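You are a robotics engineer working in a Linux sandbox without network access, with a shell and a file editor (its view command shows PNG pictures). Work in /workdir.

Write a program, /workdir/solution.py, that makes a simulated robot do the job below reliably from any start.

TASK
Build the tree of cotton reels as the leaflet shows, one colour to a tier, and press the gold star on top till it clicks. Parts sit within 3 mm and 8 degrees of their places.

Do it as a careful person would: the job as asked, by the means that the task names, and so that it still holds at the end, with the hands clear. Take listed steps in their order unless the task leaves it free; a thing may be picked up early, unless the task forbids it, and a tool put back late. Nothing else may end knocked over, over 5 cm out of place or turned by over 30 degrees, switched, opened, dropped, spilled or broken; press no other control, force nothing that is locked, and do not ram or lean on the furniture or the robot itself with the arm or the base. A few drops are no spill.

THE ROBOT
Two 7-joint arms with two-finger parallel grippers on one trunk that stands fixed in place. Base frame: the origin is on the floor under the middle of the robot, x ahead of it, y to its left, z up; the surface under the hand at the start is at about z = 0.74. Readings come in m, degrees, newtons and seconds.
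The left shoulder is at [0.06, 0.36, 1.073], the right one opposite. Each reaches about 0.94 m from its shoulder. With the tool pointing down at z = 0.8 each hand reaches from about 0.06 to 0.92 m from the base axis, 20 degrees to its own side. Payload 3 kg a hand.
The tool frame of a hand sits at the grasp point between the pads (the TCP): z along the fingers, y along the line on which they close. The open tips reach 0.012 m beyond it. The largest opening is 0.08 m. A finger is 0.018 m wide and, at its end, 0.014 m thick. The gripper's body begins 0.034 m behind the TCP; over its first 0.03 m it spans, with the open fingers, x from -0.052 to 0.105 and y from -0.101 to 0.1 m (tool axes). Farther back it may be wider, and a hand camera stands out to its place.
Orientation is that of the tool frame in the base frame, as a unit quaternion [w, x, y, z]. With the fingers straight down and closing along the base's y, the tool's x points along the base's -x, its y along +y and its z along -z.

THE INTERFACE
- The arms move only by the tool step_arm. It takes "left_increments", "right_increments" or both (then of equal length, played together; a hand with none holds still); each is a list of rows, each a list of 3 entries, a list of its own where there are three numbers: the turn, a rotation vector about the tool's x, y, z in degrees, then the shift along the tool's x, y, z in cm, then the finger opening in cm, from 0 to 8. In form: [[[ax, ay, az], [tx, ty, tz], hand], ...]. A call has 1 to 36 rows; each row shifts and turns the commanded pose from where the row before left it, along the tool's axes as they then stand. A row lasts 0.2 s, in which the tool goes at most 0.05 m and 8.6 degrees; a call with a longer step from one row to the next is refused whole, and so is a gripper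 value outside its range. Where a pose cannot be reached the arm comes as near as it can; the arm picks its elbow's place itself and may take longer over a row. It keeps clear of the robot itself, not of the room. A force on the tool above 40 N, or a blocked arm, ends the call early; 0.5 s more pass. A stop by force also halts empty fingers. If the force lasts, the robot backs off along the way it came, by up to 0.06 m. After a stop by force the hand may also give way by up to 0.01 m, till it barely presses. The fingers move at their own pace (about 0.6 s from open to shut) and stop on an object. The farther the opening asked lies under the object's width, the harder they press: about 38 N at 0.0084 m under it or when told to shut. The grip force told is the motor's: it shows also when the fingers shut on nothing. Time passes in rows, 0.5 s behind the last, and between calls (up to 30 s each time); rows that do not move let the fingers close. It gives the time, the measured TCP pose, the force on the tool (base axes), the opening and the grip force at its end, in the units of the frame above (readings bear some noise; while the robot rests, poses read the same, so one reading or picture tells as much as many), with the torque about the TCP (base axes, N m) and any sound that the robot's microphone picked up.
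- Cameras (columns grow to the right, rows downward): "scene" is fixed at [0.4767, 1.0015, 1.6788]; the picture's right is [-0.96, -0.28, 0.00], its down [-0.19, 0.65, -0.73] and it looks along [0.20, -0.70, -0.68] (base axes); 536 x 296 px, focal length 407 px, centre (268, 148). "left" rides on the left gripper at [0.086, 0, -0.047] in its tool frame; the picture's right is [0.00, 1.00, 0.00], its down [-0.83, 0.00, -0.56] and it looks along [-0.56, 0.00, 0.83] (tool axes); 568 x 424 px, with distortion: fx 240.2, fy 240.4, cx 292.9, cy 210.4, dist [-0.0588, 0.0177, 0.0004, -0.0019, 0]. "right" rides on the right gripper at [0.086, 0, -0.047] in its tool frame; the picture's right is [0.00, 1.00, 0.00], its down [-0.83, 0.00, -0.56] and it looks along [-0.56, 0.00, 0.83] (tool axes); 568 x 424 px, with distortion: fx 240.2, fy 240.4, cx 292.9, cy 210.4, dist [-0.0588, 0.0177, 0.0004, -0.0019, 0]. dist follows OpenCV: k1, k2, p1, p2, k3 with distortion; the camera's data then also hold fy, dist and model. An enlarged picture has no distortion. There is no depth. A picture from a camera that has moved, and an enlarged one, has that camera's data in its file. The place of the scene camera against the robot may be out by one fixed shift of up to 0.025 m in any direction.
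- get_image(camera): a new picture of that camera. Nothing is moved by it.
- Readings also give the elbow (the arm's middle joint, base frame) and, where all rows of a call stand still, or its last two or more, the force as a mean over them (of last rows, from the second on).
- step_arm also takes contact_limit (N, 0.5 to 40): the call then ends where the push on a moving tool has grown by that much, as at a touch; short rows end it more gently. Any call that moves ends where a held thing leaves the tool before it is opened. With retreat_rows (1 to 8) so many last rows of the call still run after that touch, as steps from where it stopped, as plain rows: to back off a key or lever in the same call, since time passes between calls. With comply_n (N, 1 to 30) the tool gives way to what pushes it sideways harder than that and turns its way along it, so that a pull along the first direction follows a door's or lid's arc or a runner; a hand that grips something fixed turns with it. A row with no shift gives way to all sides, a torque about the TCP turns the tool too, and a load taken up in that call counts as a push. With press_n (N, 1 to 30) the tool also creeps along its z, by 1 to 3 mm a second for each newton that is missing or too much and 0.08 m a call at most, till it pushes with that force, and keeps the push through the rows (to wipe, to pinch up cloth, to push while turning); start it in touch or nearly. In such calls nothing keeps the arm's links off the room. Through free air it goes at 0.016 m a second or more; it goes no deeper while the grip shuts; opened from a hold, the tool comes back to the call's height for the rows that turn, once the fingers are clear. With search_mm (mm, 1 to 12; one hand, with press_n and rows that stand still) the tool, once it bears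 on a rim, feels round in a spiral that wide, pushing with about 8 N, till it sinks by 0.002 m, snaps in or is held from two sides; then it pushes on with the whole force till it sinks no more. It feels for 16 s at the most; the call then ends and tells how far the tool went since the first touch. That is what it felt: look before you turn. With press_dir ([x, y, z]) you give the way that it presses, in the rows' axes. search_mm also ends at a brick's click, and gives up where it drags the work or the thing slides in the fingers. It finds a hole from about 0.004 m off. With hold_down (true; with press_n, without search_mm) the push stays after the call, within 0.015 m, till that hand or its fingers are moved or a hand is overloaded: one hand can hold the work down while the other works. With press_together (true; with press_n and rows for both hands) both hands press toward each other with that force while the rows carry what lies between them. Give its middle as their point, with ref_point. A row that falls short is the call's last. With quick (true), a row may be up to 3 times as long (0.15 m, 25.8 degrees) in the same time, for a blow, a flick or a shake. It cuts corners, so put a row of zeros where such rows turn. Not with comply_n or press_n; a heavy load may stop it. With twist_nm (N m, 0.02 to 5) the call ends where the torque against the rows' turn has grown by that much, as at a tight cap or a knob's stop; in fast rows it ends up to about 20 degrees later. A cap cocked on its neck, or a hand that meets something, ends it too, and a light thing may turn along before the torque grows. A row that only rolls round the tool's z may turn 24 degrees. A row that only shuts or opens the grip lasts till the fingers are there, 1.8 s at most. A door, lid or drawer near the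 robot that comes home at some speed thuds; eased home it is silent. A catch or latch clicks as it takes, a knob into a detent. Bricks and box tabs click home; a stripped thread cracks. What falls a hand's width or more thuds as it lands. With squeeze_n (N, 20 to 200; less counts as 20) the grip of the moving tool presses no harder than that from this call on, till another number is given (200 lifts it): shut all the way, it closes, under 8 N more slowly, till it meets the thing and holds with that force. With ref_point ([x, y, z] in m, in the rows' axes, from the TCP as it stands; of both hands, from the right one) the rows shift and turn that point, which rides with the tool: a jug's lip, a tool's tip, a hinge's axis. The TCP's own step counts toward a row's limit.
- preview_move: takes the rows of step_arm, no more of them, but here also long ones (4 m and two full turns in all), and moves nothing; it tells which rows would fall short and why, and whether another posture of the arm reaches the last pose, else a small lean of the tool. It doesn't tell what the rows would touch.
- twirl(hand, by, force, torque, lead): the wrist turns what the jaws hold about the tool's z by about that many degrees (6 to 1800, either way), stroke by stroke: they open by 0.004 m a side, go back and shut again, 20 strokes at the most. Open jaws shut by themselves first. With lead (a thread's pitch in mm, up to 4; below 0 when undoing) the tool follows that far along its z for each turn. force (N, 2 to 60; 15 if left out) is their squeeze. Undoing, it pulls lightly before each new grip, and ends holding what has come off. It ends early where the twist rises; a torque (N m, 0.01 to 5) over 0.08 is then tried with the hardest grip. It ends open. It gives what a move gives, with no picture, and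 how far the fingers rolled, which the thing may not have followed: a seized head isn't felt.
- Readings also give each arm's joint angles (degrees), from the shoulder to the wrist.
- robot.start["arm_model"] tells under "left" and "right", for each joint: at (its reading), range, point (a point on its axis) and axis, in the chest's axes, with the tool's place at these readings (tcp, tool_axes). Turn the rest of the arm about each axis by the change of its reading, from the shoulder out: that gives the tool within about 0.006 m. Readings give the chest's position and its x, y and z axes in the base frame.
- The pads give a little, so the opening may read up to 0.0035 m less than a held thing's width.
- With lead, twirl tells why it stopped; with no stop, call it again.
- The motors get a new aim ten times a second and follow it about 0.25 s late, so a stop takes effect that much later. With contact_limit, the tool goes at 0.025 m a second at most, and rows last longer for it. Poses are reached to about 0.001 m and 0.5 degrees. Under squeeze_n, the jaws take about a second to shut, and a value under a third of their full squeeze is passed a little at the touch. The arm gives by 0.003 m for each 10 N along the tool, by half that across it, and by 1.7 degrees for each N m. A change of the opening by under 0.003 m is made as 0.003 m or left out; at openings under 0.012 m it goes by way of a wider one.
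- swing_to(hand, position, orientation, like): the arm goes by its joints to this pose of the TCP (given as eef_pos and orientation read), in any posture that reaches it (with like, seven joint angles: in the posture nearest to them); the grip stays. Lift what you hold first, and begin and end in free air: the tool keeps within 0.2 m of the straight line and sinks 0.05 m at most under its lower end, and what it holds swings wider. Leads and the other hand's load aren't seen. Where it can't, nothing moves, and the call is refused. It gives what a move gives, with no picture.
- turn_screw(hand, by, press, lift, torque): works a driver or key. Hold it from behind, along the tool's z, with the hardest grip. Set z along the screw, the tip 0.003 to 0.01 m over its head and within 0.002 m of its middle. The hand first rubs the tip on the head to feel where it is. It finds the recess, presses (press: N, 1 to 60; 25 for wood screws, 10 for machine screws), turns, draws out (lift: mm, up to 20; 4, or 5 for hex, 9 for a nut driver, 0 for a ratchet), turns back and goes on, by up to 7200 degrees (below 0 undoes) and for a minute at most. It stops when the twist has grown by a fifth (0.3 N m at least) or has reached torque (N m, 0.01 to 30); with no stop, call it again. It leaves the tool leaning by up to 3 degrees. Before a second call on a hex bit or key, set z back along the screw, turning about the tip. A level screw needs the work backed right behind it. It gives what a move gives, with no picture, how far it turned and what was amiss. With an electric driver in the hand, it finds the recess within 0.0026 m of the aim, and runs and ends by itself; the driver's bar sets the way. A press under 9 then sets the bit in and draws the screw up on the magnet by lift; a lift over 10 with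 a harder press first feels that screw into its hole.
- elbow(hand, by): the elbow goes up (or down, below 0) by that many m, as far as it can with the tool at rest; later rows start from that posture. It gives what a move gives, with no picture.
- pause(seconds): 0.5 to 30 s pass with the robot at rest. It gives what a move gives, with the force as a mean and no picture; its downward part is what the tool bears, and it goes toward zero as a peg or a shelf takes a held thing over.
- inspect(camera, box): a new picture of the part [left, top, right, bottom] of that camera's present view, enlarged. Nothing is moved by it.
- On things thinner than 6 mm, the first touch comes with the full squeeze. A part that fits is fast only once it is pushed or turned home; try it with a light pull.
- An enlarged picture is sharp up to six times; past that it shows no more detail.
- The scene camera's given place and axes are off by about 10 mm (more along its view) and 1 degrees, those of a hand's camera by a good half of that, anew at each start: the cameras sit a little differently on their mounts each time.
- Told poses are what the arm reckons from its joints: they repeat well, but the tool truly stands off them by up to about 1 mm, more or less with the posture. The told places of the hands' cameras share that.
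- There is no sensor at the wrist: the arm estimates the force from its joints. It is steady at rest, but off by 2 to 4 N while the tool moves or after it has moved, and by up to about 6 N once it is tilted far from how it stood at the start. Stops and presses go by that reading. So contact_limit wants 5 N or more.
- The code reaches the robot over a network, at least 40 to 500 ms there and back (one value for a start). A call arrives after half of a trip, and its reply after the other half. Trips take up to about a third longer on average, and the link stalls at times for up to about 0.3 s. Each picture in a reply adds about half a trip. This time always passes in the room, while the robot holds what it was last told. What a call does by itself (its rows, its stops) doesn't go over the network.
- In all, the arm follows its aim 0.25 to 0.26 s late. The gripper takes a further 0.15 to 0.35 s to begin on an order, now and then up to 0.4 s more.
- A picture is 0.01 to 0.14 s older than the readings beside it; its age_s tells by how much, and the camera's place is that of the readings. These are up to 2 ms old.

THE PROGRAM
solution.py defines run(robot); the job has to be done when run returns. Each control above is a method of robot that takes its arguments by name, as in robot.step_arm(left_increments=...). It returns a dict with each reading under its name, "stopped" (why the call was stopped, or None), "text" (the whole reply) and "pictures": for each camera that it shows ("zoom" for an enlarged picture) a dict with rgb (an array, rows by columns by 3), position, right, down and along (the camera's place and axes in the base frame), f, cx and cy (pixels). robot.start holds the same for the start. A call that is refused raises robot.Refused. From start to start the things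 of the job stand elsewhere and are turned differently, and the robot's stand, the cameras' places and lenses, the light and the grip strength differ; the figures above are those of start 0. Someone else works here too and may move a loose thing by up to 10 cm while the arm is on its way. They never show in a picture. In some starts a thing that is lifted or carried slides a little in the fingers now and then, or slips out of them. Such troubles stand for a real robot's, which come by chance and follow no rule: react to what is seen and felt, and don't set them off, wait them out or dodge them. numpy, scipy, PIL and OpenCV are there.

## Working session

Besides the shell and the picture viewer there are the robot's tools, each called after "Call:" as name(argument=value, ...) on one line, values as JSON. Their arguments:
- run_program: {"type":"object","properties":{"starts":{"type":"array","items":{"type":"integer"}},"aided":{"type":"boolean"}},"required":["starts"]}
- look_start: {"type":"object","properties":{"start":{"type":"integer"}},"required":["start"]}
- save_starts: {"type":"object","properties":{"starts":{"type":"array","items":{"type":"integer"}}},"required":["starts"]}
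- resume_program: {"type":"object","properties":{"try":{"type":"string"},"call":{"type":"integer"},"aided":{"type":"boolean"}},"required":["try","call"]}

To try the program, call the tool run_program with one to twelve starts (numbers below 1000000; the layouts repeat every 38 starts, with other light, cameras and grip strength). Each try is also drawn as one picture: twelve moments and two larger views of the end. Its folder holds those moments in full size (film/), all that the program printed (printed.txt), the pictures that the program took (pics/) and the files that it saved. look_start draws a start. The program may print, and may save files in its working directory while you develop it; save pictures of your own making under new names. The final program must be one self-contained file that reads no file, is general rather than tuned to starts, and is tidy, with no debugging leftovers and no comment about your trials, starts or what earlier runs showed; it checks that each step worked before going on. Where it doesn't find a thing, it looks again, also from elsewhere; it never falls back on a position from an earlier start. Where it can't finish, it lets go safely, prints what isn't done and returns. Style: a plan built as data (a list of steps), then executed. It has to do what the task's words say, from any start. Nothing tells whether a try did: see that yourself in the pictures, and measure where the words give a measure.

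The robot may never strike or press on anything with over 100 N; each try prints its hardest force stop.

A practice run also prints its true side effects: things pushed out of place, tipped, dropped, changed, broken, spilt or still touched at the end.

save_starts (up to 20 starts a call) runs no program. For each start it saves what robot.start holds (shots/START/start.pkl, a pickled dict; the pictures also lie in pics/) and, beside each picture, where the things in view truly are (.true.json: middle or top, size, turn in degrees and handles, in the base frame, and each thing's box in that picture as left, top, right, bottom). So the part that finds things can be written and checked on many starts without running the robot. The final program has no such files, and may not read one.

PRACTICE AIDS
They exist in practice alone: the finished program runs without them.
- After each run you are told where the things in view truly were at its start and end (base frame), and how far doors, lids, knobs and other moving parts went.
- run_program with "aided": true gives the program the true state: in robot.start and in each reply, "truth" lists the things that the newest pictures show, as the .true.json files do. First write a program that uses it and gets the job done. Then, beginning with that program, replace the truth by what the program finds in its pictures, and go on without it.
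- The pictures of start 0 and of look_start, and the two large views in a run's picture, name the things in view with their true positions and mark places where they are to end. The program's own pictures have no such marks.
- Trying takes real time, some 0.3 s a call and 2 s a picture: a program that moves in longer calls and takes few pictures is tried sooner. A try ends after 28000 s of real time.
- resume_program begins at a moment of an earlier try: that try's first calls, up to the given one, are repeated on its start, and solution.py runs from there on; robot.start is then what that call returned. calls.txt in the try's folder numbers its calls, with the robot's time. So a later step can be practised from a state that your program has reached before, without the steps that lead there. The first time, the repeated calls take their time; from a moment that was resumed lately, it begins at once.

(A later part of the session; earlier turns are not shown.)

```bash
cd /workdir && ls runs | tail -8 && grep -n "belief" -A40 runs/020_start35/trace.txt | cut -c1-220 | head -120
```

```text
018_start31
018_start33
018_start51
019_start29
020_start34
020_start35
020_start36
020_start37
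478:Trouble (dev): belief shifted at put red reel 3 on the large tier
479-   #402 t592.9 l rows 17  -> [0.421, 0.4898, 1.053] F[0.9, -0.6, 0.1] w0.0419 q[-31, -28, 10, 150, 6, 58, -25] 
480-   #403 t594.3 swing_to left [0.4199, 0.4901, 1.0533] q[-10.8, -28.5, -8.7, 149.7, -5.0, 58.5, -15.7] 
481-   #404 t597.8 r rows 13  -> [0.6148, -0.1296, 0.8991] F[-0.2, -1.2, 1.3] w0.0419 q[4, 34, 22, 96, -12, 72, 7] 
482-   #406 t0.0 inspect {'camera': 'right', 'box': [105, 0, 480, 365]}
483- find_parts: <red reel [ 0.609 -0.131  0.74 ] y1 s0.84> <red reel [ 0.623 -0.195  0.74 ] y-2 s0.86> <red reel [ 0.679 -0.164  0.74 ] y2 s0.83> <white reel [ 0.619 -0.023  0.739] y1 s0.87> <white reel [ 0.742 -0.138  
484- choose_carry(red reel Goal([0.7678 0.1489 0.8147] y15.4 l0.0)) = Carry(0.17 left <red reel [ 0.6091 -0.1306  0.7396] y1.1 l0.0> St([ 0.609  -0.1306  0.7726] y-30.0 t0.0) w0.032 o0.050 -> Goal([0.7678 0.1489 0.8147] 
485-   #407 t603.4 r rows 13  -> [0.4193, -0.4896, 1.0532] F[0.7, -0.7, -0.6] w0.0419 q[-23, -28, 3, 150, 2, 58, -21] 
486-   #408 t604.3 swing_to right [0.4195, -0.4896, 1.053] q[-22.7, -28.1, 2.8, 149.6, 1.5, 58.5, -21.3] 
487-   #409 t609.2 l rows 20  -> [0.6088, -0.1309, 0.8277] F[0.2, 1.4, -0.5] w0.0498 q[31, 52, 15, 78, -15, 52, 19] 
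488-   #411 t0.0 inspect {'camera': 'left', 'box': [230, 166, 354, 285]}
489- look_at(left <red reel [ 0.6091 -0.1306  0.7396] y1.1 l0.0>) = Fit([ 0.6099 -0.1303  0.7396] y0.9 l0.1 s0.93)  [0.1s]
490-   #412 t612.0 l rows 3  -> [0.6098, -0.1301, 0.8276] F[-0.7, -0.2, -0.5] w0.0498 q[31, 52, 15, 78, -15, 52, 19] 
491-   #413 t615.0 l rows 12 {'contact_limit': 10.0} -> [0.6098, -0.1302, 0.7714] F[2.1, 0.2, 0.2] w0.0498 q[32, 58, 14, 75, -16, 48, 19] 
492-   #414 t617.0 l rows 2  -> [0.6098, -0.1302, 0.7713] F[2.2, 0.1, 0.2] w0.0317 q[32, 58, 14, 75, -16, 48, 19] 
493-   #416 t0.0 inspect {'camera': 'left', 'box': [205, 227, 377, 405]}
494- look_at(left <red reel [ 0.6099 -0.1303  0.7396] y0.9 l0.1>) = Fit([ 0.61   -0.1302  0.7398] y0.9 l0.1 s0.96)  [0.1s]
495- pick() = None <red reel [-0.0001  0.0001  0.0315] y148.6 l179.8> [0.4s]
496- sight() = St([0.7676 0.1488 0.8822] y-15.0 t0.0)  [0.1s]
497-   #417 t624.8 l rows 27  -> [0.7678, 0.1479, 0.8813] F[-2.8, -4.7, 1.1] w0.0314 q[9, 47, 10, 77, -8, 57, 6] 
498-   #419 t0.0 inspect {'camera': 'left', 'box': [226, 207, 356, 406]}
499- check_grip(left) = None scores [0.93, 0.91] held <red reel [-0.0003 -0.0001  0.0314] y148.6 l179.9> [0.3s]
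500-   #421 t0.0 inspect {'camera': 'left', 'box': [112, 150, 366, 380]}
501- follow_disc(<large tier [0.7999 0.103  0.8067] y17.0 l0.0>) = False Fit([0.8021 0.1019 0.8067] y16.3 l0.0 s0.01) [0.2s]
502-   #422 t630.5 l rows 9  -> [0.7666, 0.1138, 0.9603] F[-0.7, 0.2, -1.0] w0.0314 q[13, 48, 11, 62, -8, 76, 4] 
503-   #424 t0.0 inspect {'camera': 'left', 'box': [143, 41, 443, 315]}
504- follow_disc(<large tier [0.7999 0.103  0.8067] y17.0 l0.0>) = False Fit([0.7987 0.1046 0.8066] y14.8 l0.0 s0.04) [0.1s]
505-   #425 t634.5 l rows 9  -> [0.7477, 0.1871, 1.0212] F[1.7, -3.2, -1.2] w0.0314 q[9, 47, 9, 54, -6, 95, 3] 
506-   #427 t0.0 inspect {'camera': 'left', 'box': [70, 0, 517, 375]}
507- follow_disc(<large tier [0.7749 0.181  0.8067] y2.5 l0.0>) = True Fit([0.7749 0.181  0.8066] y2.5 l0.0 s0.91) [0.1s]
508- follow_disc(<base [0.7754 0.1808 0.7397] y1.2 l0.0>) = True Fit([0.7754 0.1808 0.7395] y1.2 l0.0 s0.98) [0.1s]
509- follow_disc(<large tier [0.7749 0.181  0.8067] y2.5 l0.0>) = True Fit([0.7749 0.181  0.8066] y2.5 l0.0 s0.94) [0.1s]
510- sight() = St([0.755  0.2336 0.8821] y-15.0 t0.0)  [0.1s]
511-   #428 t639.7 l rows 14  -> [0.7557, 0.2336, 0.8812] F[0.6, 0.0, 0.6] w0.0314 q[3, 40, 8, 88, -7, 52, -1] 
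512-   #430 t0.0 inspect {'camera': 'left', 'box': [226, 208, 356, 406]}
513- check_grip(left) = None scores [0.97, 0.98] held <red reel [-0.0002  0.0002  0.0316] y148.6 l179.9> [0.3s]
514-   #432 t0.0 inspect {'camera': 'left', 'box': [86, 132, 352, 370]}
515- follow_disc(<large tier [0.775  0.1809 0.8067] y2.4 l0.0>) = True Fit([0.775  0.1809 0.8067] y2.4 l0.2 s0.81) [0.2s]
516- take_aim(left <large tier [0.775  0.1809 0.8067] y2.4 l0.0> 4) = St([0.7552 0.2333 0.8463] y-15.0 t-0.1)  [1.8s]
517-   #433 t644.2 l rows 3  -> [0.7556, 0.2336, 0.8812] F[0.6, 0.2, 0.6] w0.0314 q[3, 40, 8, 88, -7, 52, -1] 
518-   #434 t645.4 l rows 3 {'contact_limit': 10.0} -> [0.7554, 0.2335, 0.8671] F[0.8, -0.7, 0.3] w0.0314 q[4, 42, 8, 88, -7, 51, -1] 
```

```bash
cd /workdir && cat devtail.py && wc -l src/*.py && cat src/70_scene.py
```

```text
# ======================= development logging (not part of the final program) =======================
import time as _time, pickle as _pickle, traceback as _tb
np.set_printoptions(precision=4, suppress=True, linewidth=200)
_n = [0]; _log = []
_tf = []
_print0 = print
def _say(*a):
    if not _tf: _tf.append(open('trace.txt', 'w'))
    _print0(*a, file=_tf[0], flush=True)
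def print(*a):
    _say(*a)
    if str(a[0]).startswith(('Trouble', 'Not done', 'Traceback', 'calls')): _print0(*a)
class _Rec:
    def __init__(s, r): s.r = r; s.start = r.start; s.Refused = r.Refused
    def __getattr__(s, name):
        def call(**kw):
            out = getattr(s.r, name)(**kw); _n[0] += 1
            pics = {k: dict(v, rgb=cv2.imencode('.jpg', v['rgb'], [cv2.IMWRITE_JPEG_QUALITY, 97, cv2.IMWRITE_JPEG_SAMPLING_FACTOR, cv2.IMWRITE_JPEG_SAMPLING_FACTOR_444])[1]) for k, v in (out.get('pictures') or {}).items()}
            _log.append((name, kw, dict(out, pictures=pics)))
            if name == 'step_arm':
                h = 'left' if 'left_increments' in kw else 'right'
                extra = [l[:150] for l in out['text'].split('\n') if not l.startswith(('left_', 'right_', 'clock', 'chest', 'left joints', 'right joints'))]
                print('   #%d t%.1f %s rows %d %s -> %s F%s w%.4f q%s %s' % (_n[0], out['clock'], h[0], len(kw[h + '_increments']), {k: v for k, v in kw.items() if 'incr' not in k and k != 'press_dir'} or '', out[h + '_eef_pos'], out[h + '_force'], out[h + '_gripper_width'], [round(q) for q in out[h + '_joint angles']], extra or ''))
            elif name == 'swing_to':
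                print('   #%d t%.1f swing_to %s %s q%s' % (_n[0], out['clock'], kw['hand'], out[kw['hand'] + '_eef_pos'], out[kw['hand'] + '_joint angles']), out['stopped'] or '')
            elif name != 'pause':
                print('   #%d t%.1f %s %s' % (_n[0], out.get('clock', 0), name, {k: v for k, v in kw.items() if 'incr' not in k}))
            return out
        return call
def _f(x):
    if isinstance(x, Part): return '<%s %s>' % (x.shape.name, _f(x.pose))
    if isinstance(x, Pose): return '%s y%.1f l%.1f' % (x.p, x.yaw, x.lean)
    if isinstance(x, Stance): return 'St(%s y%.1f t%.1f)' % (x.p, x.yaw, x.tilt)
    if isinstance(x, Fit): return 'Fit(%s s%.2f)' % (_f(x.pose), x.score)
    if isinstance(x, Carry): return 'Carry(%.2f %s %s %s -> %s)' % (x.cost, _f(x.hand), _f(x.part), _f(x.grasp), _f(x.goal))
    if isinstance(x, Goal): return 'Goal(%s%s)' % (_f(x.pose), ' sway' if x.sway else ' DRAG' if x.dragged else '')
    if isinstance(x, Grasp): return '%s w%.3f o%.3f' % (_f(x.stance), x.width, x.opening)
    if isinstance(x, (Look, Planner)): return ''
    if isinstance(x, (Hand, Shape)): return x.name
    if isinstance(x, (View, Scene, Builder, Ground)): return ''
    if isinstance(x, list) and len(x) > 0 and all(isinstance(y, Part) and y.shape.name == 'fingers' for y in x[:1]): return ''
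    if isinstance(x, (list, tuple)): return '[' + ', '.join(_f(y) for y in x) + ']'
    if isinstance(x, float): return '%.4g' % x
    return str(x)
def _trace(owner, name, args=True, after=None):
    fn = owner[name] if isinstance(owner, dict) else getattr(owner, name)
    def w(*a, **k):
        t = _time.process_time(); out = fn(*a, **k)
        print(' %s(%s) = %s %s [%.1fs]' % (name, ' '.join(_f(x) for x in a).strip() if args else '', _f(out), after(*a) if after else '', _time.process_time() - t))
        return out
    if isinstance(owner, dict): owner[name] = w
    else: setattr(owner, name, w)
_fit0 = fit; _last = []
def fit(*a, **k):
    out = _fit0(*a, **k); _last.append(out); return out
def _fits(*a):
    s = ' '.join(_f(x) for x in _last[-13:]); _last.clear(); return s
def _grip(sc, h):
    best = max(_last, key=lambda f: f.score); s = 'scores %s held %s' % ([round(f.score, 2) for f in _last], _f(h.held)); _last.clear(); return s
def _clear(owner, name):
    fn = getattr(owner, name)
    def w(*a, **k): _last.clear(); return fn(*a, **k)
    setattr(owner, name, w)
_fp0 = find_standing
def find_standing(*a, **k):
    _last.clear(); out = _fp0(*a, **k)
    sc = {id(f.pose): f.score for f in _last}
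    print(' find_parts: ' + ' '.join('<%s %s y%.0f s%.2f>' % (p.shape.name, p.pose.p.round(3), p.pose.yaw, sc.get(id(p.pose), -1)) for p in out)); return out
def _top(*a):
    s = ' '.join('%.2f' % x for x in sorted((f.score for f in _last), reverse=True)[:8]); _last.clear(); return s
def _gclear(name):
    fn = globals()[name]
    def w(*a, **k): _last.clear(); return fn(*a, **k)
    globals()[name] = w
_trace(globals(), 'find_fallen', False, after=lambda v, s, *a: s.name + ' ' + _top()); _gclear('find_fallen')
_trace(globals(), 'find_base_roughly', False, after=_top); _gclear('find_base_roughly')
_hg0 = has_gone
def has_gone(view, part, others):
    _last.clear(); out = _hg0(view, part, others); print(' has_gone', _f(part), out, _top()); return out
_trace(Scene, 'confirm', after=_top); _clear(Scene, 'confirm')
_trace(globals(), 'solve_mount', False)
_trace(Scene, 'calibrate', after=lambda s, h: (h.mount, h.cast))
_trace(Scene, 'follow_disc', after=_fits); _clear(Scene, 'follow_disc')
_trace(Scene, 'check_grip', after=_grip); _clear(Scene, 'check_grip')
_trace(Scene, 'sight', False)
for _name in ('choose_carry', 'take_aim', 'make_room'): _trace(Builder, _name)
for _name in ('relay', 'turn_round'): _trace(Planner, _name)
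_trace(Scene, 'look_at')
_trace(Builder, 'pick', False, after=lambda b, c: _f(c.hand.held))
_trace(Builder, 'find_parts', after=lambda b: (_f(b.scene.loose), cv2.imwrite('bare%d.png' % _n[0], (b.scene.bare * 128 + b.scene.ground().covered * 127).astype(np.uint8))))
_run0 = run
def run(robot):
    try: _run0(_Rec(robot))
    except Exception: print(_tb.format_exc())
    finally:
        _pickle.dump((robot.start, _log), open('log.pkl', 'wb')); print('calls', _n[0], 'cpu', _time.process_time())
_co0 = Builder.carry_out
def _co(b, step):
    k = int(1e4 * np.sum(np.abs(b.scene.hands[0].robot.start['right_eef_pos']))) % 3
    if step.text == ['put green reel 4 on the base', 'put red reel 3 on the large tier', 'put white reel 2 on the small tier'][k]:
        base = b.scene.tree[0]; print('Trouble (dev): belief shifted at', step.text)
        b.scene.move_disc(base, upright(*(base.pose.p + [0.055, -0.02, 0]), base.pose.yaw + 14))
    return _co0(b, step)
Builder.carry_out = _co
   87 src/10_head.py
  173 src/20_parts.py
  193 src/30_vision.py
  161 src/40_search.py
  276 src/50_hand.py
  309 src/60_planning.py
  276 src/70_scene.py
  348 src/80_job.py
 1823 total
# ---------------------------------------------------------------------------------------------
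# Keeping track of the table
# ---------------------------------------------------------------------------------------------

SWEEP = (0.28, 0.08, -0.08, -0.28)   # sideways places at which the table is looked over
SWEEP_AHEAD, SWEEP_DISTANCE, SWEEP_RADIUS = 0.74, 0.30, 0.30
LEEWAY = 0.115                       # how far a hand may stick out beyond the places of the parts
HELD_FAST = np.array([0.0003, 0.0003, 0.0003, 0.3, 0.3, 0.5])
HELD_LOOSELY = np.array([0.004, 0.0007, 0.004, 1.0, 8.0, 3.0])
BENEFIT_OF_DOUBT = 1.25              # how much better a slid part has to fit than one that is held fast
SLIDES = (*product((0, 0.005, 0.01), [0], [0]), *product((0, 0.004), (-4, 4), [0]),   # drop, roll and pitch
          *product((0, 0.006), [0], (-12, 12, -25, 25)))
SIGHTS = ((0, 0), (0.04, 0), (0, 0.05), (0, -0.05), (0.08, 0),                        # ahead and aside
          (0, 0.1), (0, -0.1), (0.12, 0), (0.05, 0.13), (0.05, -0.13))

Look = namedtuple("Look", "view hiding hand centre radius")


class Scene:
    """What is known of the table and the parts, and how the hands get about over them and look."""

    def __init__(self, robot):
        self.hands = [Hand(robot, name) for name in ("left", "right")]
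        self.active = self.hands[1]
        self.table = 0.74
        self.bare = np.zeros(MAP_SIZE, bool)
        self.tree = []    # the base and all that has been seated, from the bottom up
        self.loose = []
        self.stood = []   # places where parts have been seen on the table: all between them is table

    def ground(self, without=None):
        allowed = distance_to(between(self.stood + [hand.rest.p for hand in self.hands] + [np.zeros(3)])) < LEEWAY
        return Ground(self.table, self.others(without), self.bare, allowed, 0.05 if self.missing() else 0.012)

    def others(self, part=None):
        return [other for other in self.tree + self.loose if other is not part]

    def seated(self, shape):
        return next(part for part in self.tree if part.shape is shape)

    def about(self, shape):
        return [part for part in self.loose if part.shape is shape]

    def due(self, shape):
        """How many parts of that shape should be lying about."""
        placed = self.tree + [hand.held for hand in self.hands if hand.held]
        return KIT[shape] - sum(part.shape is shape for part in placed)

    def missing(self):
        return [shape for shape in KIT if len(self.about(shape)) < self.due(shape)]

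    def free_spots(self, shape, near, ground):
        """Places on the bare table with room for a part of that shape, the roomy ones near that point first."""
        points = map_points(self.table)[::5, ::5]
        inland = distance_to(~between(self.stood))[::5, ::5] - max(0.0, shape.radius - REEL_RADIUS)
        room = (inland > 0) * distance_to(ground.covered | ground.clutter)[::5, ::5] - shape.radius
        rank = np.linalg.norm((points - near)[..., :2], axis=-1) - 3 * np.minimum(room, 0.04) - np.minimum(inland, 0.05)
        spots = []
        for point in points[room > 0.012][np.argsort(rank[room > 0.012])]:
            if all(apart(point, spot) > 0.04 for spot in spots):
                spots.append(point)
                yield upright(*point, self.tree[0].pose.yaw)

    # Getting about

    def nearer_hand(self, point):
        holders = [hand for hand in self.hands if hand.held]
        return min(holders or self.hands,
                   key=lambda hand: apart(hand.shoulder, point) - (0.1 if hand is self.active else 0.0))

    def above(self, hand, stance):
        """The stance, raised until the hand and its load are clear of everything."""
        return stance.shifted(max(0.0, self.ground().lift(hand.outline(stance))) * UP)

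    def travel(self, hand, goal):
        """Rises as far as needed, crosses over and comes down to the goal. The other hand makes way.

        A load rises on a slope and only as the way asks, so that it never hangs higher than it must.
        """
        if hand is not self.active:
            self.park()
            self.active = hand
        ground, way = self.ground(), [hand.aim, *hand.aim.steps_to(goal, 0.7 * CARRY_SHIFT if hand.held else ROW_SHIFT)]
        climbs = np.array([apart(stance.p, hand.aim.p) if hand.held else UNSEEN_HEIGHT for stance in way])
        needs = [stance.p[2] + ground.lift(hand.outline(stance), min(climb, UNSEEN_HEIGHT))
                 for stance, climb in zip(map(hand.drawn_in, way), climbs)]
        heights = [np.max(needs - np.maximum(0.0, climbs - climb)) for climb in climbs]
        hand.move(*(hand.drawn_in(stance.at_least(height)) for stance, height in zip(way, heights)), goal)

    def park(self):
        self.travel(self.active, self.active.rest)
        self.active.unwind()

    def look(self, centre, radius, distance=0.24, swing=0.0, tilt=-20.0, hand=None):
        """Brings a hand's camera to face the centre and takes a picture of what lies round it."""
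        hand = hand or self.nearer_hand(centre)
        self.travel(hand, hand.drawn_in(self.above(hand, hand.viewpoint(centre, distance, swing, tilt))))
        return Look(hand.look(centre + circle(radius + 0.03)), hand.in_the_way(), hand, centre, radius)

    def sweep(self, swing=0.0):
        """Looks that together cover the table in front of the robot."""
        for y in SWEEP:
            hand, centre = self.hands[0 if y > 0 else 1], np.array([SWEEP_AHEAD, y, self.table])
            yield self.look(centre, SWEEP_RADIUS, SWEEP_DISTANCE, swing - hand.heading(centre), hand=hand)

    # The base, and the cameras' true places

    def find_base(self):
        for look in chain(self.sweep(), self.sweep(40.0)):
            pose = find_base_roughly(look.view, look.centre, look.radius, look.hiding)
            if pose:
                self.tree = [Part(BASE, upright(*pose.p[:2], self.table, wrap(pose.yaw, BASE.period)))]
                return
        raise Trouble("the base is nowhere to be seen")

    def calibrate(self, hand):
        """Learns the camera's true place and colour cast, and the table's height, from views of the base."""
        base, first, sightings = self.tree[0], hand is self.hands[0], []
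        for swing, tilt in ((0, -20), (45, -5), (0, 15), (-45, -5)):
            look = self.look(base.pose.apply(BASE.deck * UP), 0.1, 0.25, swing, tilt, hand)
            pose = find_base_roughly(look.view, base.pose.p, 0.07, look.hiding)
            if pose:
                pose = pose @ upright(0, 0, 0, BASE.period * round((base.pose.yaw - pose.yaw) / BASE.period))
                sightings.append((look.view, fit(look.view, Part(BASE, pose), look.hiding, ROUGHLY)))
        if len(sightings) < 3 or any(seen.score < GOOD_FIT for _, seen in sightings):
            raise Trouble(f"the {hand.name} camera has lost sight of the base")
        mount, pose, miss = solve_mount(sightings, base.pose, 0.02 if first else 0.0005)
        if miss > 0.0007:
            raise Trouble(f"the {hand.name} camera's views of the base do not agree")
        view, seen = sightings[0]
        wood = sample(view.tint, view.project(seen.pose.apply(circle(0.05, BASE.deck, 90)))[None])
        hand.mount, hand.cast = mount, hand.cast + np.median(wood[0], axis=0) - WOOD_TINT
        self.table = pose.p[2] if first else (self.table + pose.p[2]) / 2
        base.pose = upright(*pose.p[:2], self.table, pose.yaw)

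    # The tree

    def follow_disc(self, view, hiding, disc):
        """Fits a disc of the tree in the view and moves the tree along. Tells whether it fitted."""
        seen = fit_on_ground(view, disc, self.others(disc) + hiding)
        if seen.score > GOOD_FIT:
            self.move_disc(disc, seen.pose)
        return seen.score > GOOD_FIT

    def move_disc(self, disc, pose):
        """The whole tree shifts with a disc, but only what rides on it turns with it."""
        centre, shift, turned = disc.pose.p, (pose.p - disc.pose.p) * [1, 1, 0], pose.yaw - disc.pose.yaw
        for number, part in enumerate(self.tree):
            by = turned if number >= self.tree.index(disc) else 0.0
            part.pose = upright(*(centre + shift + turn("z", by) @ (part.pose.p - centre)), part.pose.yaw + by)

    def locate_tree(self):
        """Looks down on the tree for the place and turn of each disc. Gives the look that showed them."""
        discs = [part for part in self.tree if part.shape.pegs]
        top = discs[-1]
        for swing, distance, radius in ((0, 0.24, 0.1), (0, 0.30, 0.22), (45, 0.30, 0.22), (-45, 0.36, 0.22)):
            look = self.look(top.pose.p, radius, distance, swing)
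            if not self.follow_disc(look.view, look.hiding, top):
                for found in likely_parts(look.view, [top.shape], top.pose.p, 0.15)[:1]:
                    turned = wrap(found.pose.yaw - top.pose.yaw, top.shape.period)
                    self.move_disc(discs[0], upright(*found.pose.p, discs[0].pose.yaw + turned))
            elif all([self.follow_disc(look.view, look.hiding, disc) for disc in discs]):
                return look
        raise Trouble("the tree cannot be made out")

    # Loose parts

    def take_stock(self, look):
        """Notes the loose parts and the bare table that a look shows."""
        view, hiding = look.view, self.tree + look.hiding
        shapes = [shape for shape in KIT if self.due(shape)]
        if not shapes:
            return
        fallen = [part for part in self.loose if part.fallen]
        found = find_standing(view, shapes, look.centre, look.radius, hiding + fallen)
        for part in found:
            self.stood.append(part.middle)
            self.bare |= between(part.middle + circle(part.shape.radius + 0.008))
        earlier = [part for part in self.loose if not any(part.meets(other) for other in found)]
        for part in [part for part in earlier if apart(part.middle, look.centre) < look.radius]:
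            if has_gone(view, part, hiding + found + [other for other in earlier if other is not part]):
                earlier.remove(part)
        self.loose = [part for part in found + earlier if part.shape in shapes]
        self.note_bare(look)

    def note_bare(self, look):
        """Marks where the look shows the colour that the table has round the base."""
        view, hand, points = look.view, look.hand, map_points(self.table)
        drawn = draw(view, self.others() + look.hiding, np.zeros(2, int), view.size)
        pixels = view.project(points)
        shown = sample(cv2.erode((drawn.owner < 0).astype(np.float32), np.ones((7, 7))), pixels) > 0.9
        tint = sample(cv2.GaussianBlur(view.tint, (0, 0), 1.5), pixels)
        ring = np.abs(np.linalg.norm(points - self.tree[0].pose.p, axis=-1) - BASE.radius - 0.03) < 0.015
        if hand.table_tint is None and np.sum(shown & ring) > 300:
            hand.table_tint = np.median(tint[shown & ring], axis=0)
        if hand.table_tint is not None:
            self.bare[shown] = np.linalg.norm(tint[shown] - hand.table_tint, axis=-1) < 0.13

    def look_round(self, point, distance=0.24, swing=0.0):
        look = self.look(np.array([*point[:2], self.table]), 0.14, distance, swing)
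        self.take_stock(look)
        return look

    def search(self, near):
        """Looks for missing parts, however they lie: round that point, on the tree, then all over the table."""

        def looks():
            for swing, point in product((0.0, 50.0), (near, self.tree[0].pose.p)):
                yield self.look_round(point, 0.30, swing)
            for look in chain(self.sweep(), self.sweep(40.0), self.sweep(-40.0)):
                self.take_stock(look)
                yield look

        heights = np.arange(0.0, self.tree[-1].pose.p[2] - self.table + POST_HEIGHT + 0.03, 0.02)
        for look in looks():
            for shape in self.missing():
                while shape in self.missing():
                    part = find_fallen(look.view, shape, look.centre, look.radius, heights, self.others() + look.hiding)
                    if not (part and self.confirm(part)):
                        break
            if not self.missing():
                return

    def confirm(self, part):
        """Takes a fallen part for found if a closer look from another side shows it at the same place."""
        look = self.look(part.middle, part.shape.radius + 0.02, 0.22, -35.0)
        others, before = self.others() + look.hiding, part.middle
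        seen = fit_on_ground(look.view, part, others)
        part.pose = seen.pose
        if not is_there(look.view, part, seen.score, others) or np.linalg.norm(part.middle - before) > 0.015:
            return False
        ray = look.view.pose.p - part.middle
        part.pose = part.pose.shifted(ray / ray[2] * max(0.0, self.table - part.corners[:, 2].min()))
        self.loose.append(part)
        self.stood.append(part.middle)
        return True

    def look_at(self, hand, part):
        """Fits a part in a picture that the hand takes from where it is."""
        view = hand.look(np.vstack([part.corners, part.middle + circle(part.shape.radius + 0.012)]))
        return fit_on_ground(view, part, self.others(part) + hand.in_the_way())

    # What a hand holds

    def check_grip(self, hand):
        """Looks whether the held part has slid in the fingers, and notes how it now sits."""
        fingers, part = hand.in_the_way()
        view = hand.look(np.vstack([part.corners, part.pose.apply(circle(part.shape.radius + 0.005, -0.008))]))
        others, pivot = self.others() + [fingers], upright(*hand.pose.p, hand.aim.yaw)
        best = fit(view, part, others, HELD_FAST, 0.001, pivot)
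        best = best._replace(score=best.score * BENEFIT_OF_DOUBT)
        for drop, roll, pitch in SLIDES:
            slid = replace(part, pose=pivot.nudged([0, 0, -drop, roll, pitch, 0]) @ pivot.inverse() @ part.pose)
            best = max(best, fit(view, slid, others, HELD_LOOSELY, 0.004, pivot), key=lambda each: each.score)
            if best.score > 0.7:
                break
        if best.score > GOOD_FIT:
            hand.held.pose = hand.pose.inverse() @ best.pose

    def sight(self, hand, place, disc):
        """A stance close above the place from which the camera sees the disc's beads past the hand's load."""
        beads = disc.pose.apply(np.array(disc.shape.beads))
        best, most = self.above(hand, place), -1
        for ahead, aside in SIGHTS:
            stance = self.above(hand, place.shifted(turn("z", place.yaw) @ [ahead, aside, 0]))
            camera, parts = hand.camera(stance.pose), [disc, *self.tree, *hand.in_the_way(stance.pose)]
            pixels = np.round(camera.project(beads[camera.shows(beads, 15)])).astype(int)
            count = sum(np.all(draw(camera, parts, pixel - 2, pixel + 3).owner == 0)
                        and draw(camera, parts, pixel, pixel + 1).colour[0, 0] == RED for pixel in pixels)
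            if hand.reaches(stance) and count > most:
                best, most = stance, count
            if most >= min(3, len(beads) - 1):
                break
        return best
```

```bash
cd /workdir && grep -n "follow_disc\|belief\|Trouble\|^Step\|^put\|^press" runs/020_start35/trace.txt | cut -c1-170 | sed -n 1,70p; echo ------; grep -n "follow_disc\|belief\|Trouble" runs/020_start37/trace.txt | cut -c1-170 | sed -n 1,70p
```

```text
75: follow_disc(<base [0.7471 0.1201 0.7397] y0.0 l0.0>) = True Fit([0.7471 0.1201 0.7399] y0.0 l0.1 s0.96) [0.1s]
109: follow_disc(<base [0.7465 0.1201 0.7397] y0.4 l0.0>) = True Fit([0.7465 0.1201 0.7398] y0.4 l0.0 s0.97) [0.1s]
142: follow_disc(<base [0.7456 0.1209 0.7397] y0.5 l0.0>) = True Fit([0.7456 0.1209 0.7397] y0.5 l0.1 s0.90) [0.2s]
176: follow_disc(<base [0.7456 0.1209 0.7397] y0.2 l0.0>) = True Fit([0.7456 0.1209 0.7397] y0.2 l0.1 s0.83) [0.1s]
208: follow_disc(<base [0.7453 0.1216 0.7397] y0.4 l0.0>) = True Fit([0.7453 0.1216 0.7397] y0.4 l0.1 s0.79) [0.2s]
242: follow_disc(<base [0.7449 0.122  0.7397] y0.7 l0.0>) = True Fit([0.7449 0.122  0.7396] y0.7 l0.1 s0.75) [0.2s]
277: follow_disc(<base [0.745  0.1213 0.7397] y0.7 l0.0>) = True Fit([0.745  0.1213 0.7398] y0.7 l0.2 s0.81) [0.2s]
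290: follow_disc(<base [0.7451 0.1222 0.7397] y0.3 l0.0>) = True Fit([0.7451 0.1222 0.7395] y0.3 l0.0 s0.98) [0.1s]
291: follow_disc(<base [0.7451 0.1222 0.7397] y0.3 l0.0>) = True Fit([0.7451 0.1222 0.7396] y0.3 l0.0 s0.98) [0.1s]
319: follow_disc(<base [0.7452 0.122  0.7397] y0.4 l0.0>) = True Fit([0.7452 0.122  0.7392] y0.4 l0.2 s0.79) [0.2s]
332: follow_disc(<base [0.7452 0.122  0.7397] y0.4 l0.0>) = True Fit([0.7452 0.122  0.7392] y0.4 l0.2 s0.75) [0.2s]
347: follow_disc(<large tier [0.7453 0.1232 0.8067] y-0.6 l0.0>) = True Fit([0.7453 0.1232 0.8066] y-0.6 l0.0 s0.94) [0.1s]
348: follow_disc(<base [0.7457 0.123  0.7397] y1.3 l0.0>) = True Fit([0.7457 0.123  0.7394] y1.3 l0.1 s0.99) [0.1s]
349: follow_disc(<large tier [0.7453 0.1232 0.8067] y-0.6 l0.0>) = True Fit([0.7453 0.1232 0.8066] y-0.6 l0.0 s0.97) [0.1s]
359: follow_disc(<large tier [0.7449 0.1234 0.8067] y1.8 l0.0>) = True Fit([0.7449 0.1234 0.8067] y1.8 l0.0 s0.96) [0.1s]
360: follow_disc(<base [0.7454 0.123  0.7397] y1.4 l0.0>) = True Fit([0.7454 0.123  0.7395] y1.4 l0.0 s0.97) [0.1s]
361: follow_disc(<large tier [0.7449 0.1234 0.8067] y1.8 l0.0>) = True Fit([0.7449 0.1234 0.8067] y1.8 l0.0 s0.96) [0.1s]
385: follow_disc(<large tier [0.7449 0.1236 0.8067] y1.8 l0.0>) = True Fit([0.7449 0.1236 0.8067] y1.8 l0.0 s0.88) [0.3s]
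403:Trouble: the red reel is no longer where it was
409: follow_disc(<large tier [0.7446 0.1233 0.8067] y3.0 l0.0>) = True Fit([0.7446 0.1233 0.8064] y3.0 l0.1 s0.96) [0.1s]
410: follow_disc(<base [0.7453 0.1234 0.7397] y1.4 l0.0>) = True Fit([0.7453 0.1234 0.7394] y1.4 l0.1 s0.99) [0.1s]
411: follow_disc(<large tier [0.7445 0.1233 0.8067] y3.0 l0.0>) = True Fit([0.7445 0.1233 0.8065] y3.0 l0.1 s0.97) [0.1s]
465: follow_disc(<large tier [0.7449 0.123  0.8067] y3.0 l0.0>) = True Fit([0.7449 0.123  0.8067] y3.0 l0.0 s0.94) [0.3s]
478:Trouble (dev): belief shifted at put red reel 3 on the large tier
501: follow_disc(<large tier [0.7999 0.103  0.8067] y17.0 l0.0>) = False Fit([0.8021 0.1019 0.8067] y16.3 l0.0 s0.01) [0.2s]
504: follow_disc(<large tier [0.7999 0.103  0.8067] y17.0 l0.0>) = False Fit([0.7987 0.1046 0.8066] y14.8 l0.0 s0.04) [0.1s]
507: follow_disc(<large tier [0.7749 0.181  0.8067] y2.5 l0.0>) = True Fit([0.7749 0.181  0.8066] y2.5 l0.0 s0.91) [0.1s]
508: follow_disc(<base [0.7754 0.1808 0.7397] y1.2 l0.0>) = True Fit([0.7754 0.1808 0.7395] y1.2 l0.0 s0.98) [0.1s]
509: follow_disc(<large tier [0.7749 0.181  0.8067] y2.5 l0.0>) = True Fit([0.7749 0.181  0.8066] y2.5 l0.0 s0.94) [0.1s]
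515: follow_disc(<large tier [0.775  0.1809 0.8067] y2.4 l0.0>) = True Fit([0.775  0.1809 0.8067] y2.4 l0.2 s0.81) [0.2s]
549: follow_disc(<large tier [0.775  0.1814 0.8067] y3.3 l0.0>) = True Fit([0.775  0.1814 0.8067] y3.3 l0.1 s0.84) [0.2s]
586: follow_disc(<large tier [0.7749 0.1811 0.8067] y2.1 l0.0>) = True Fit([0.7749 0.1811 0.8064] y2.1 l0.1 s0.91) [0.2s]
601: follow_disc(<large tier [0.7748 0.181  0.8067] y2.1 l0.0>) = True Fit([0.7748 0.181  0.8067] y2.1 l0.1 s0.93) [0.2s]
618: follow_disc(<large tier [0.7745 0.1807 0.8067] y2.5 l0.0>) = True Fit([0.7745 0.1807 0.8067] y2.5 l0.1 s0.96) [0.1s]
619: follow_disc(<base [0.7751 0.1806 0.7397] y1.1 l0.0>) = True Fit([0.7751 0.1806 0.7395] y1.1 l0.0 s0.99) [0.1s]
620: follow_disc(<large tier [0.7745 0.1806 0.8067] y2.5 l0.0>) = True Fit([0.7745 0.1806 0.8067] y2.5 l0.1 s0.96) [0.1s]
629: follow_disc(<large tier [0.7744 0.1806 0.8067] y2.5 l0.0>) = True Fit([0.7744 0.1806 0.8067] y2.5 l0.1 s0.97) [0.1s]
630: follow_disc(<base [0.7749 0.1806 0.7397] y1.2 l0.0>) = True Fit([0.7749 0.1806 0.7396] y1.2 l0.0 s0.98) [0.1s]
631: follow_disc(<large tier [0.7744 0.1806 0.8067] y2.5 l0.0>) = True Fit([0.7744 0.1806 0.8067] y2.5 l0.1 s0.97) [0.1s]
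644: follow_disc(<large tier [0.7742 0.1806 0.8067] y0.5 l0.0>) = True Fit([0.7742 0.1806 0.8065] y0.5 l0.1 s0.95) [0.1s]
645: follow_disc(<base [0.7748 0.1806 0.7397] y1.1 l0.0>) = True Fit([0.7748 0.1806 0.7395] y1.1 l0.1 s0.98) [0.1s]
646: follow_disc(<large tier [0.7742 0.1806 0.8067] y0.5 l0.0>) = True Fit([0.7742 0.1806 0.8065] y0.5 l0.1 s0.96) [0.1s]
712: follow_disc(<large tier [0.7744 0.1806 0.8067] y0.6 l0.0>) = True Fit([0.7744 0.1806 0.8067] y0.6 l0.1 s0.98) [0.3s]
725: follow_disc(<small tier [0.7741 0.1804 0.8597] y1.0 l0.0>) = True Fit([0.7741 0.1804 0.8596] y1.0 l0.0 s0.94) [0.1s]
726: follow_disc(<base [0.7748 0.1806 0.7397] y1.1 l0.0>) = True Fit([0.7748 0.1806 0.7396] y1.1 l0.0 s0.99) [0.1s]
727: follow_disc(<large tier [0.7742 0.1806 0.8067] y0.6 l0.0>) = True Fit([0.7742 0.1806 0.8068] y0.6 l0.0 s0.94) [0.1s]
728: follow_disc(<small tier [0.7741 0.1804 0.8597] y1.0 l0.0>) = True Fit([0.7741 0.1804 0.8596] y1.0 l0.0 s0.93) [0.1s]
748: follow_disc(<small tier [0.7745 0.1806 0.8597] y0.9 l0.0>) = True Fit([0.7745 0.1806 0.8595] y0.9 l0.0 s0.79) [0.3s]
782: follow_disc(<small tier [0.7742 0.1807 0.8597] y1.1 l0.0>) = True Fit([0.7742 0.1807 0.8593] y1.1 l0.0 s0.95) [0.3s]
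818: follow_disc(<small tier [0.7748 0.1804 0.8597] y1.4 l0.0>) = True Fit([0.7748 0.1804 0.8591] y1.4 l0.1 s0.72) [0.2s]
832: follow_disc(<small tier [0.7737 0.1805 0.8597] y1.9 l0.0>) = True Fit([0.7737 0.1805 0.8595] y1.9 l0.0 s0.91) [0.1s]
833: follow_disc(<base [0.7747 0.1806 0.7397] y1.1 l0.0>) = True Fit([0.7747 0.1806 0.7395] y1.1 l0.0 s0.99) [0.1s]
834: follow_disc(<large tier [0.7742 0.1807 0.8067] y0.7 l0.0>) = True Fit([0.7742 0.1807 0.8067] y0.7 l0.0 s0.94) [0.1s]
835: follow_disc(<small tier [0.7737 0.1805 0.8597] y1.9 l0.0>) = True Fit([0.7737 0.1805 0.8595] y1.9 l0.0 s0.89) [0.1s]
842: follow_disc(<small tier [0.7739 0.1805 0.8597] y1.9 l0.0>) = True Fit([0.7739 0.1805 0.8595] y1.9 l0.0 s0.87) [0.1s]
843: follow_disc(<base [0.7749 0.1806 0.7397] y1.2 l0.0>) = True Fit([0.7749 0.1806 0.7395] y1.2 l0.0 s0.98) [0.1s]
844: follow_disc(<large tier [0.7743 0.1806 0.8067] y0.6 l0.0>) = True Fit([0.7743 0.1806 0.8068] y0.6 l0.0 s0.95) [0.1s]
845: follow_disc(<small tier [0.7739 0.1805 0.8597] y1.9 l0.0>) = True Fit([0.7739 0.1805 0.8595] y1.9 l0.0 s0.89) [0.1s]
895: follow_disc(<small tier [0.7742 0.1803 0.8597] y2.0 l0.0>) = True Fit([0.7742 0.1803 0.859 ] y2.0 l0.0 s0.91) [0.3s]
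------
76: follow_disc(<base [0.7471 0.121  0.7393] y-0.3 l0.0>) = True Fit([0.7471 0.121  0.7389] y-0.3 l0.2 s0.88) [0.1s]
109: follow_disc(<base [0.7475 0.1208 0.7393] y-0.3 l0.0>) = True Fit([0.7475 0.1208 0.739 ] y-0.3 l0.1 s0.93) [0.1s]
141: follow_disc(<base [0.7471 0.1209 0.7393] y-0.2 l0.0>) = True Fit([0.7471 0.1209 0.7386] y-0.2 l0.1 s0.88) [0.2s]
175: follow_disc(<base [0.7465 0.1207 0.7393] y-0.3 l0.0>) = True Fit([0.7465 0.1207 0.7388] y-0.3 l0.1 s0.75) [0.2s]
209: follow_disc(<base [0.7466 0.1204 0.7393] y-0.2 l0.0>) = True Fit([0.7466 0.1204 0.739 ] y-0.2 l0.2 s0.81) [0.2s]
239: follow_disc(<base [0.7473 0.1209 0.7393] y-0.2 l0.0>) = True Fit([0.7473 0.1209 0.7387] y-0.2 l0.2 s0.75) [0.2s]
269: follow_disc(<base [0.7471 0.1199 0.7393] y-0.2 l0.0>) = True Fit([0.7471 0.1199 0.7386] y-0.2 l0.1 s0.80) [0.2s]
283: follow_disc(<base [0.7466 0.1209 0.7393] y-0.3 l0.0>) = True Fit([0.7466 0.1209 0.7387] y-0.3 l0.0 s0.95) [0.1s]
284: follow_disc(<base [0.7466 0.1209 0.7393] y-0.3 l0.0>) = True Fit([0.7466 0.1209 0.7387] y-0.3 l0.1 s0.96) [0.1s]
313: follow_disc(<base [0.7469 0.121  0.7393] y-0.3 l0.0>) = True Fit([0.7469 0.121  0.739 ] y-0.3 l0.2 s0.85) [0.3s]
327: follow_disc(<large tier [0.7466 0.1209 0.8063] y0.3 l0.0>) = True Fit([0.7466 0.1209 0.806 ] y0.3 l0.0 s0.97) [0.1s]
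328: follow_disc(<base [0.7467 0.1207 0.7393] y-0.3 l0.0>) = True Fit([0.7467 0.1207 0.739 ] y-0.3 l0.1 s0.98) [0.1s]
329: follow_disc(<large tier [0.7466 0.1209 0.8063] y0.2 l0.0>) = True Fit([0.7466 0.1209 0.806 ] y0.2 l0.0 s0.97) [0.1s]
353: follow_disc(<large tier [0.7466 0.1213 0.8063] y0.1 l0.0>) = True Fit([0.7466 0.1213 0.8057] y0.1 l0.1 s0.77) [0.3s]
383: follow_disc(<large tier [0.7466 0.1211 0.8063] y0.7 l0.0>) = True Fit([0.7466 0.1211 0.8057] y0.7 l0.0 s0.88) [0.3s]
395:Trouble (dev): belief shifted at put red reel 3 on the large tier
414: follow_disc(<large tier [0.8016 0.1011 0.8063] y14.7 l0.0>) = False Fit([0.8013 0.1005 0.8063] y14.0 l0.0 s0.01) [0.3s]
417: follow_disc(<large tier [0.8016 0.1011 0.8063] y14.7 l0.0>) = False Fit([0.8018 0.104  0.8063] y15.5 l0.0 s0.01) [0.1s]
420: follow_disc(<large tier [0.7731 0.1723 0.8063] y2.1 l0.0>) = True Fit([0.7731 0.1723 0.8061] y2.1 l0.0 s0.94) [0.1s]
421: follow_disc(<base [0.7735 0.1719 0.7393] y1.4 l0.0>) = True Fit([0.7735 0.1719 0.7391] y1.4 l0.0 s0.98) [0.1s]
422: follow_disc(<large tier [0.7731 0.1723 0.8063] y2.0 l0.0>) = True Fit([0.7731 0.1723 0.8061] y2.0 l0.0 s0.92) [0.1s]
428: follow_disc(<large tier [0.773  0.1725 0.8063] y2.1 l0.0>) = True Fit([0.773  0.1725 0.8059] y2.1 l0.2 s0.77) [0.3s]
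440: follow_disc(<large tier [0.7732 0.1723 0.8063] y3.7 l0.0>) = True Fit([0.7732 0.1723 0.806 ] y3.7 l0.2 s0.77) [0.3s]
477: follow_disc(<large tier [0.774  0.172  0.8063] y4.6 l0.0>) = True Fit([0.774 0.172 0.806] y4.6 l0.2 s0.82) [0.2s]
478:Trouble: the red reel cannot be put there as it sits in the fingers
493: follow_disc(<large tier [0.7729 0.1724 0.8063] y4.3 l0.0>) = True Fit([0.7729 0.1724 0.8059] y4.3 l0.1 s0.95) [0.1s]
494: follow_disc(<base [0.7734 0.172  0.7393] y1.3 l0.0>) = True Fit([0.7734 0.172  0.739 ] y1.3 l0.1 s0.97) [0.1s]
495: follow_disc(<large tier [0.7729 0.1724 0.8063] y4.3 l0.0>) = True Fit([0.7729 0.1724 0.8059] y4.3 l0.1 s0.95) [0.1s]
515: follow_disc(<large tier [0.7733 0.1725 0.8063] y4.3 l0.0>) = True Fit([0.7733 0.1725 0.8059] y4.3 l0.2 s0.77) [0.3s]
552: follow_disc(<large tier [0.7731 0.1726 0.8063] y4.5 l0.0>) = True Fit([0.7731 0.1726 0.8057] y4.5 l0.1 s0.92) [0.2s]
566: follow_disc(<large tier [0.773  0.1724 0.8063] y4.1 l0.0>) = True Fit([0.773  0.1724 0.806 ] y4.1 l0.1 s0.96) [0.1s]
567: follow_disc(<base [0.7735 0.1721 0.7393] y1.4 l0.0>) = True Fit([0.7735 0.1721 0.739 ] y1.4 l0.1 s0.98) [0.1s]
568: follow_disc(<large tier [0.7729 0.1724 0.8063] y4.1 l0.0>) = True Fit([0.7729 0.1724 0.806 ] y4.1 l0.1 s0.97) [0.1s]
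577: follow_disc(<large tier [0.7729 0.1724 0.8063] y4.1 l0.0>) = True Fit([0.7729 0.1724 0.806 ] y4.1 l0.1 s0.96) [0.1s]
578: follow_disc(<base [0.7734 0.1722 0.7393] y1.4 l0.0>) = True Fit([0.7734 0.1722 0.7391] y1.4 l0.1 s0.99) [0.1s]
579: follow_disc(<large tier [0.7729 0.1724 0.8063] y4.1 l0.0>) = True Fit([0.7729 0.1724 0.806 ] y4.1 l0.1 s0.97) [0.1s]
589: follow_disc(<large tier [0.7727 0.1726 0.8063] y1.0 l0.0>) = True Fit([0.7727 0.1726 0.8059] y1.0 l0.1 s0.96) [0.1s]
590: follow_disc(<base [0.7735 0.1723 0.7393] y1.3 l0.0>) = True Fit([0.7735 0.1723 0.7391] y1.3 l0.1 s0.99) [0.1s]
591: follow_disc(<large tier [0.7728 0.1726 0.8063] y1.0 l0.0>) = True Fit([0.7728 0.1726 0.8059] y1.0 l0.1 s0.96) [0.1s]
657: follow_disc(<large tier [0.7731 0.1729 0.8063] y1.0 l0.0>) = True Fit([0.7731 0.1729 0.8058] y1.0 l0.0 s0.97) [0.3s]
673: follow_disc(<small tier [0.7727 0.1726 0.8593] y1.2 l0.0>) = True Fit([0.7727 0.1726 0.8587] y1.2 l0.0 s0.92) [0.1s]
674: follow_disc(<base [0.7735 0.1721 0.7393] y1.4 l0.0>) = True Fit([0.7735 0.1721 0.739 ] y1.4 l0.1 s0.99) [0.1s]
675: follow_disc(<large tier [0.7728 0.1724 0.8063] y1.0 l0.0>) = True Fit([0.7728 0.1724 0.8061] y1.0 l0.0 s0.94) [0.1s]
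676: follow_disc(<small tier [0.7727 0.1725 0.8593] y1.2 l0.0>) = True Fit([0.7727 0.1725 0.8587] y1.2 l0.0 s0.93) [0.1s]
698: follow_disc(<small tier [0.7736 0.1728 0.8593] y1.0 l0.0>) = True Fit([0.7736 0.1728 0.8585] y1.0 l0.1 s0.87) [0.3s]
732: follow_disc(<small tier [0.7725 0.1726 0.8593] y0.4 l0.0>) = True Fit([0.7725 0.1726 0.8584] y0.4 l0.0 s0.90) [0.3s]
766: follow_disc(<small tier [0.7738 0.1713 0.8593] y0.5 l0.0>) = True Fit([0.7738 0.1713 0.8587] y0.5 l0.0 s0.77) [0.2s]
782: follow_disc(<small tier [0.7723 0.1724 0.8593] y1.3 l0.0>) = True Fit([0.7723 0.1724 0.8588] y1.3 l0.0 s0.87) [0.1s]
783: follow_disc(<base [0.7736 0.1722 0.7393] y1.3 l0.0>) = True Fit([0.7736 0.1722 0.739 ] y1.3 l0.0 s0.99) [0.1s]
784: follow_disc(<large tier [0.7729 0.1724 0.8063] y1.0 l0.0>) = True Fit([0.7729 0.1724 0.8062] y1.0 l0.0 s0.93) [0.1s]
785: follow_disc(<small tier [0.7723 0.1724 0.8593] y1.3 l0.0>) = True Fit([0.7723 0.1724 0.8588] y1.3 l0.0 s0.89) [0.1s]
792: follow_disc(<small tier [0.7722 0.1723 0.8593] y1.1 l0.0>) = True Fit([0.7722 0.1723 0.8588] y1.1 l0.0 s0.88) [0.1s]
793: follow_disc(<base [0.7735 0.172  0.7393] y1.3 l0.0>) = True Fit([0.7735 0.172  0.739 ] y1.3 l0.1 s0.96) [0.1s]
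794: follow_disc(<large tier [0.7728 0.1723 0.8063] y1.1 l0.0>) = True Fit([0.7728 0.1723 0.8061] y1.1 l0.0 s0.94) [0.1s]
795: follow_disc(<small tier [0.7722 0.1723 0.8593] y1.1 l0.0>) = True Fit([0.7722 0.1723 0.8588] y1.1 l0.0 s0.90) [0.1s]
861: follow_disc(<small tier [0.7728 0.1727 0.8593] y1.3 l0.0>) = True Fit([0.7728 0.1727 0.8585] y1.3 l0.0 s0.85) [0.3s]
```

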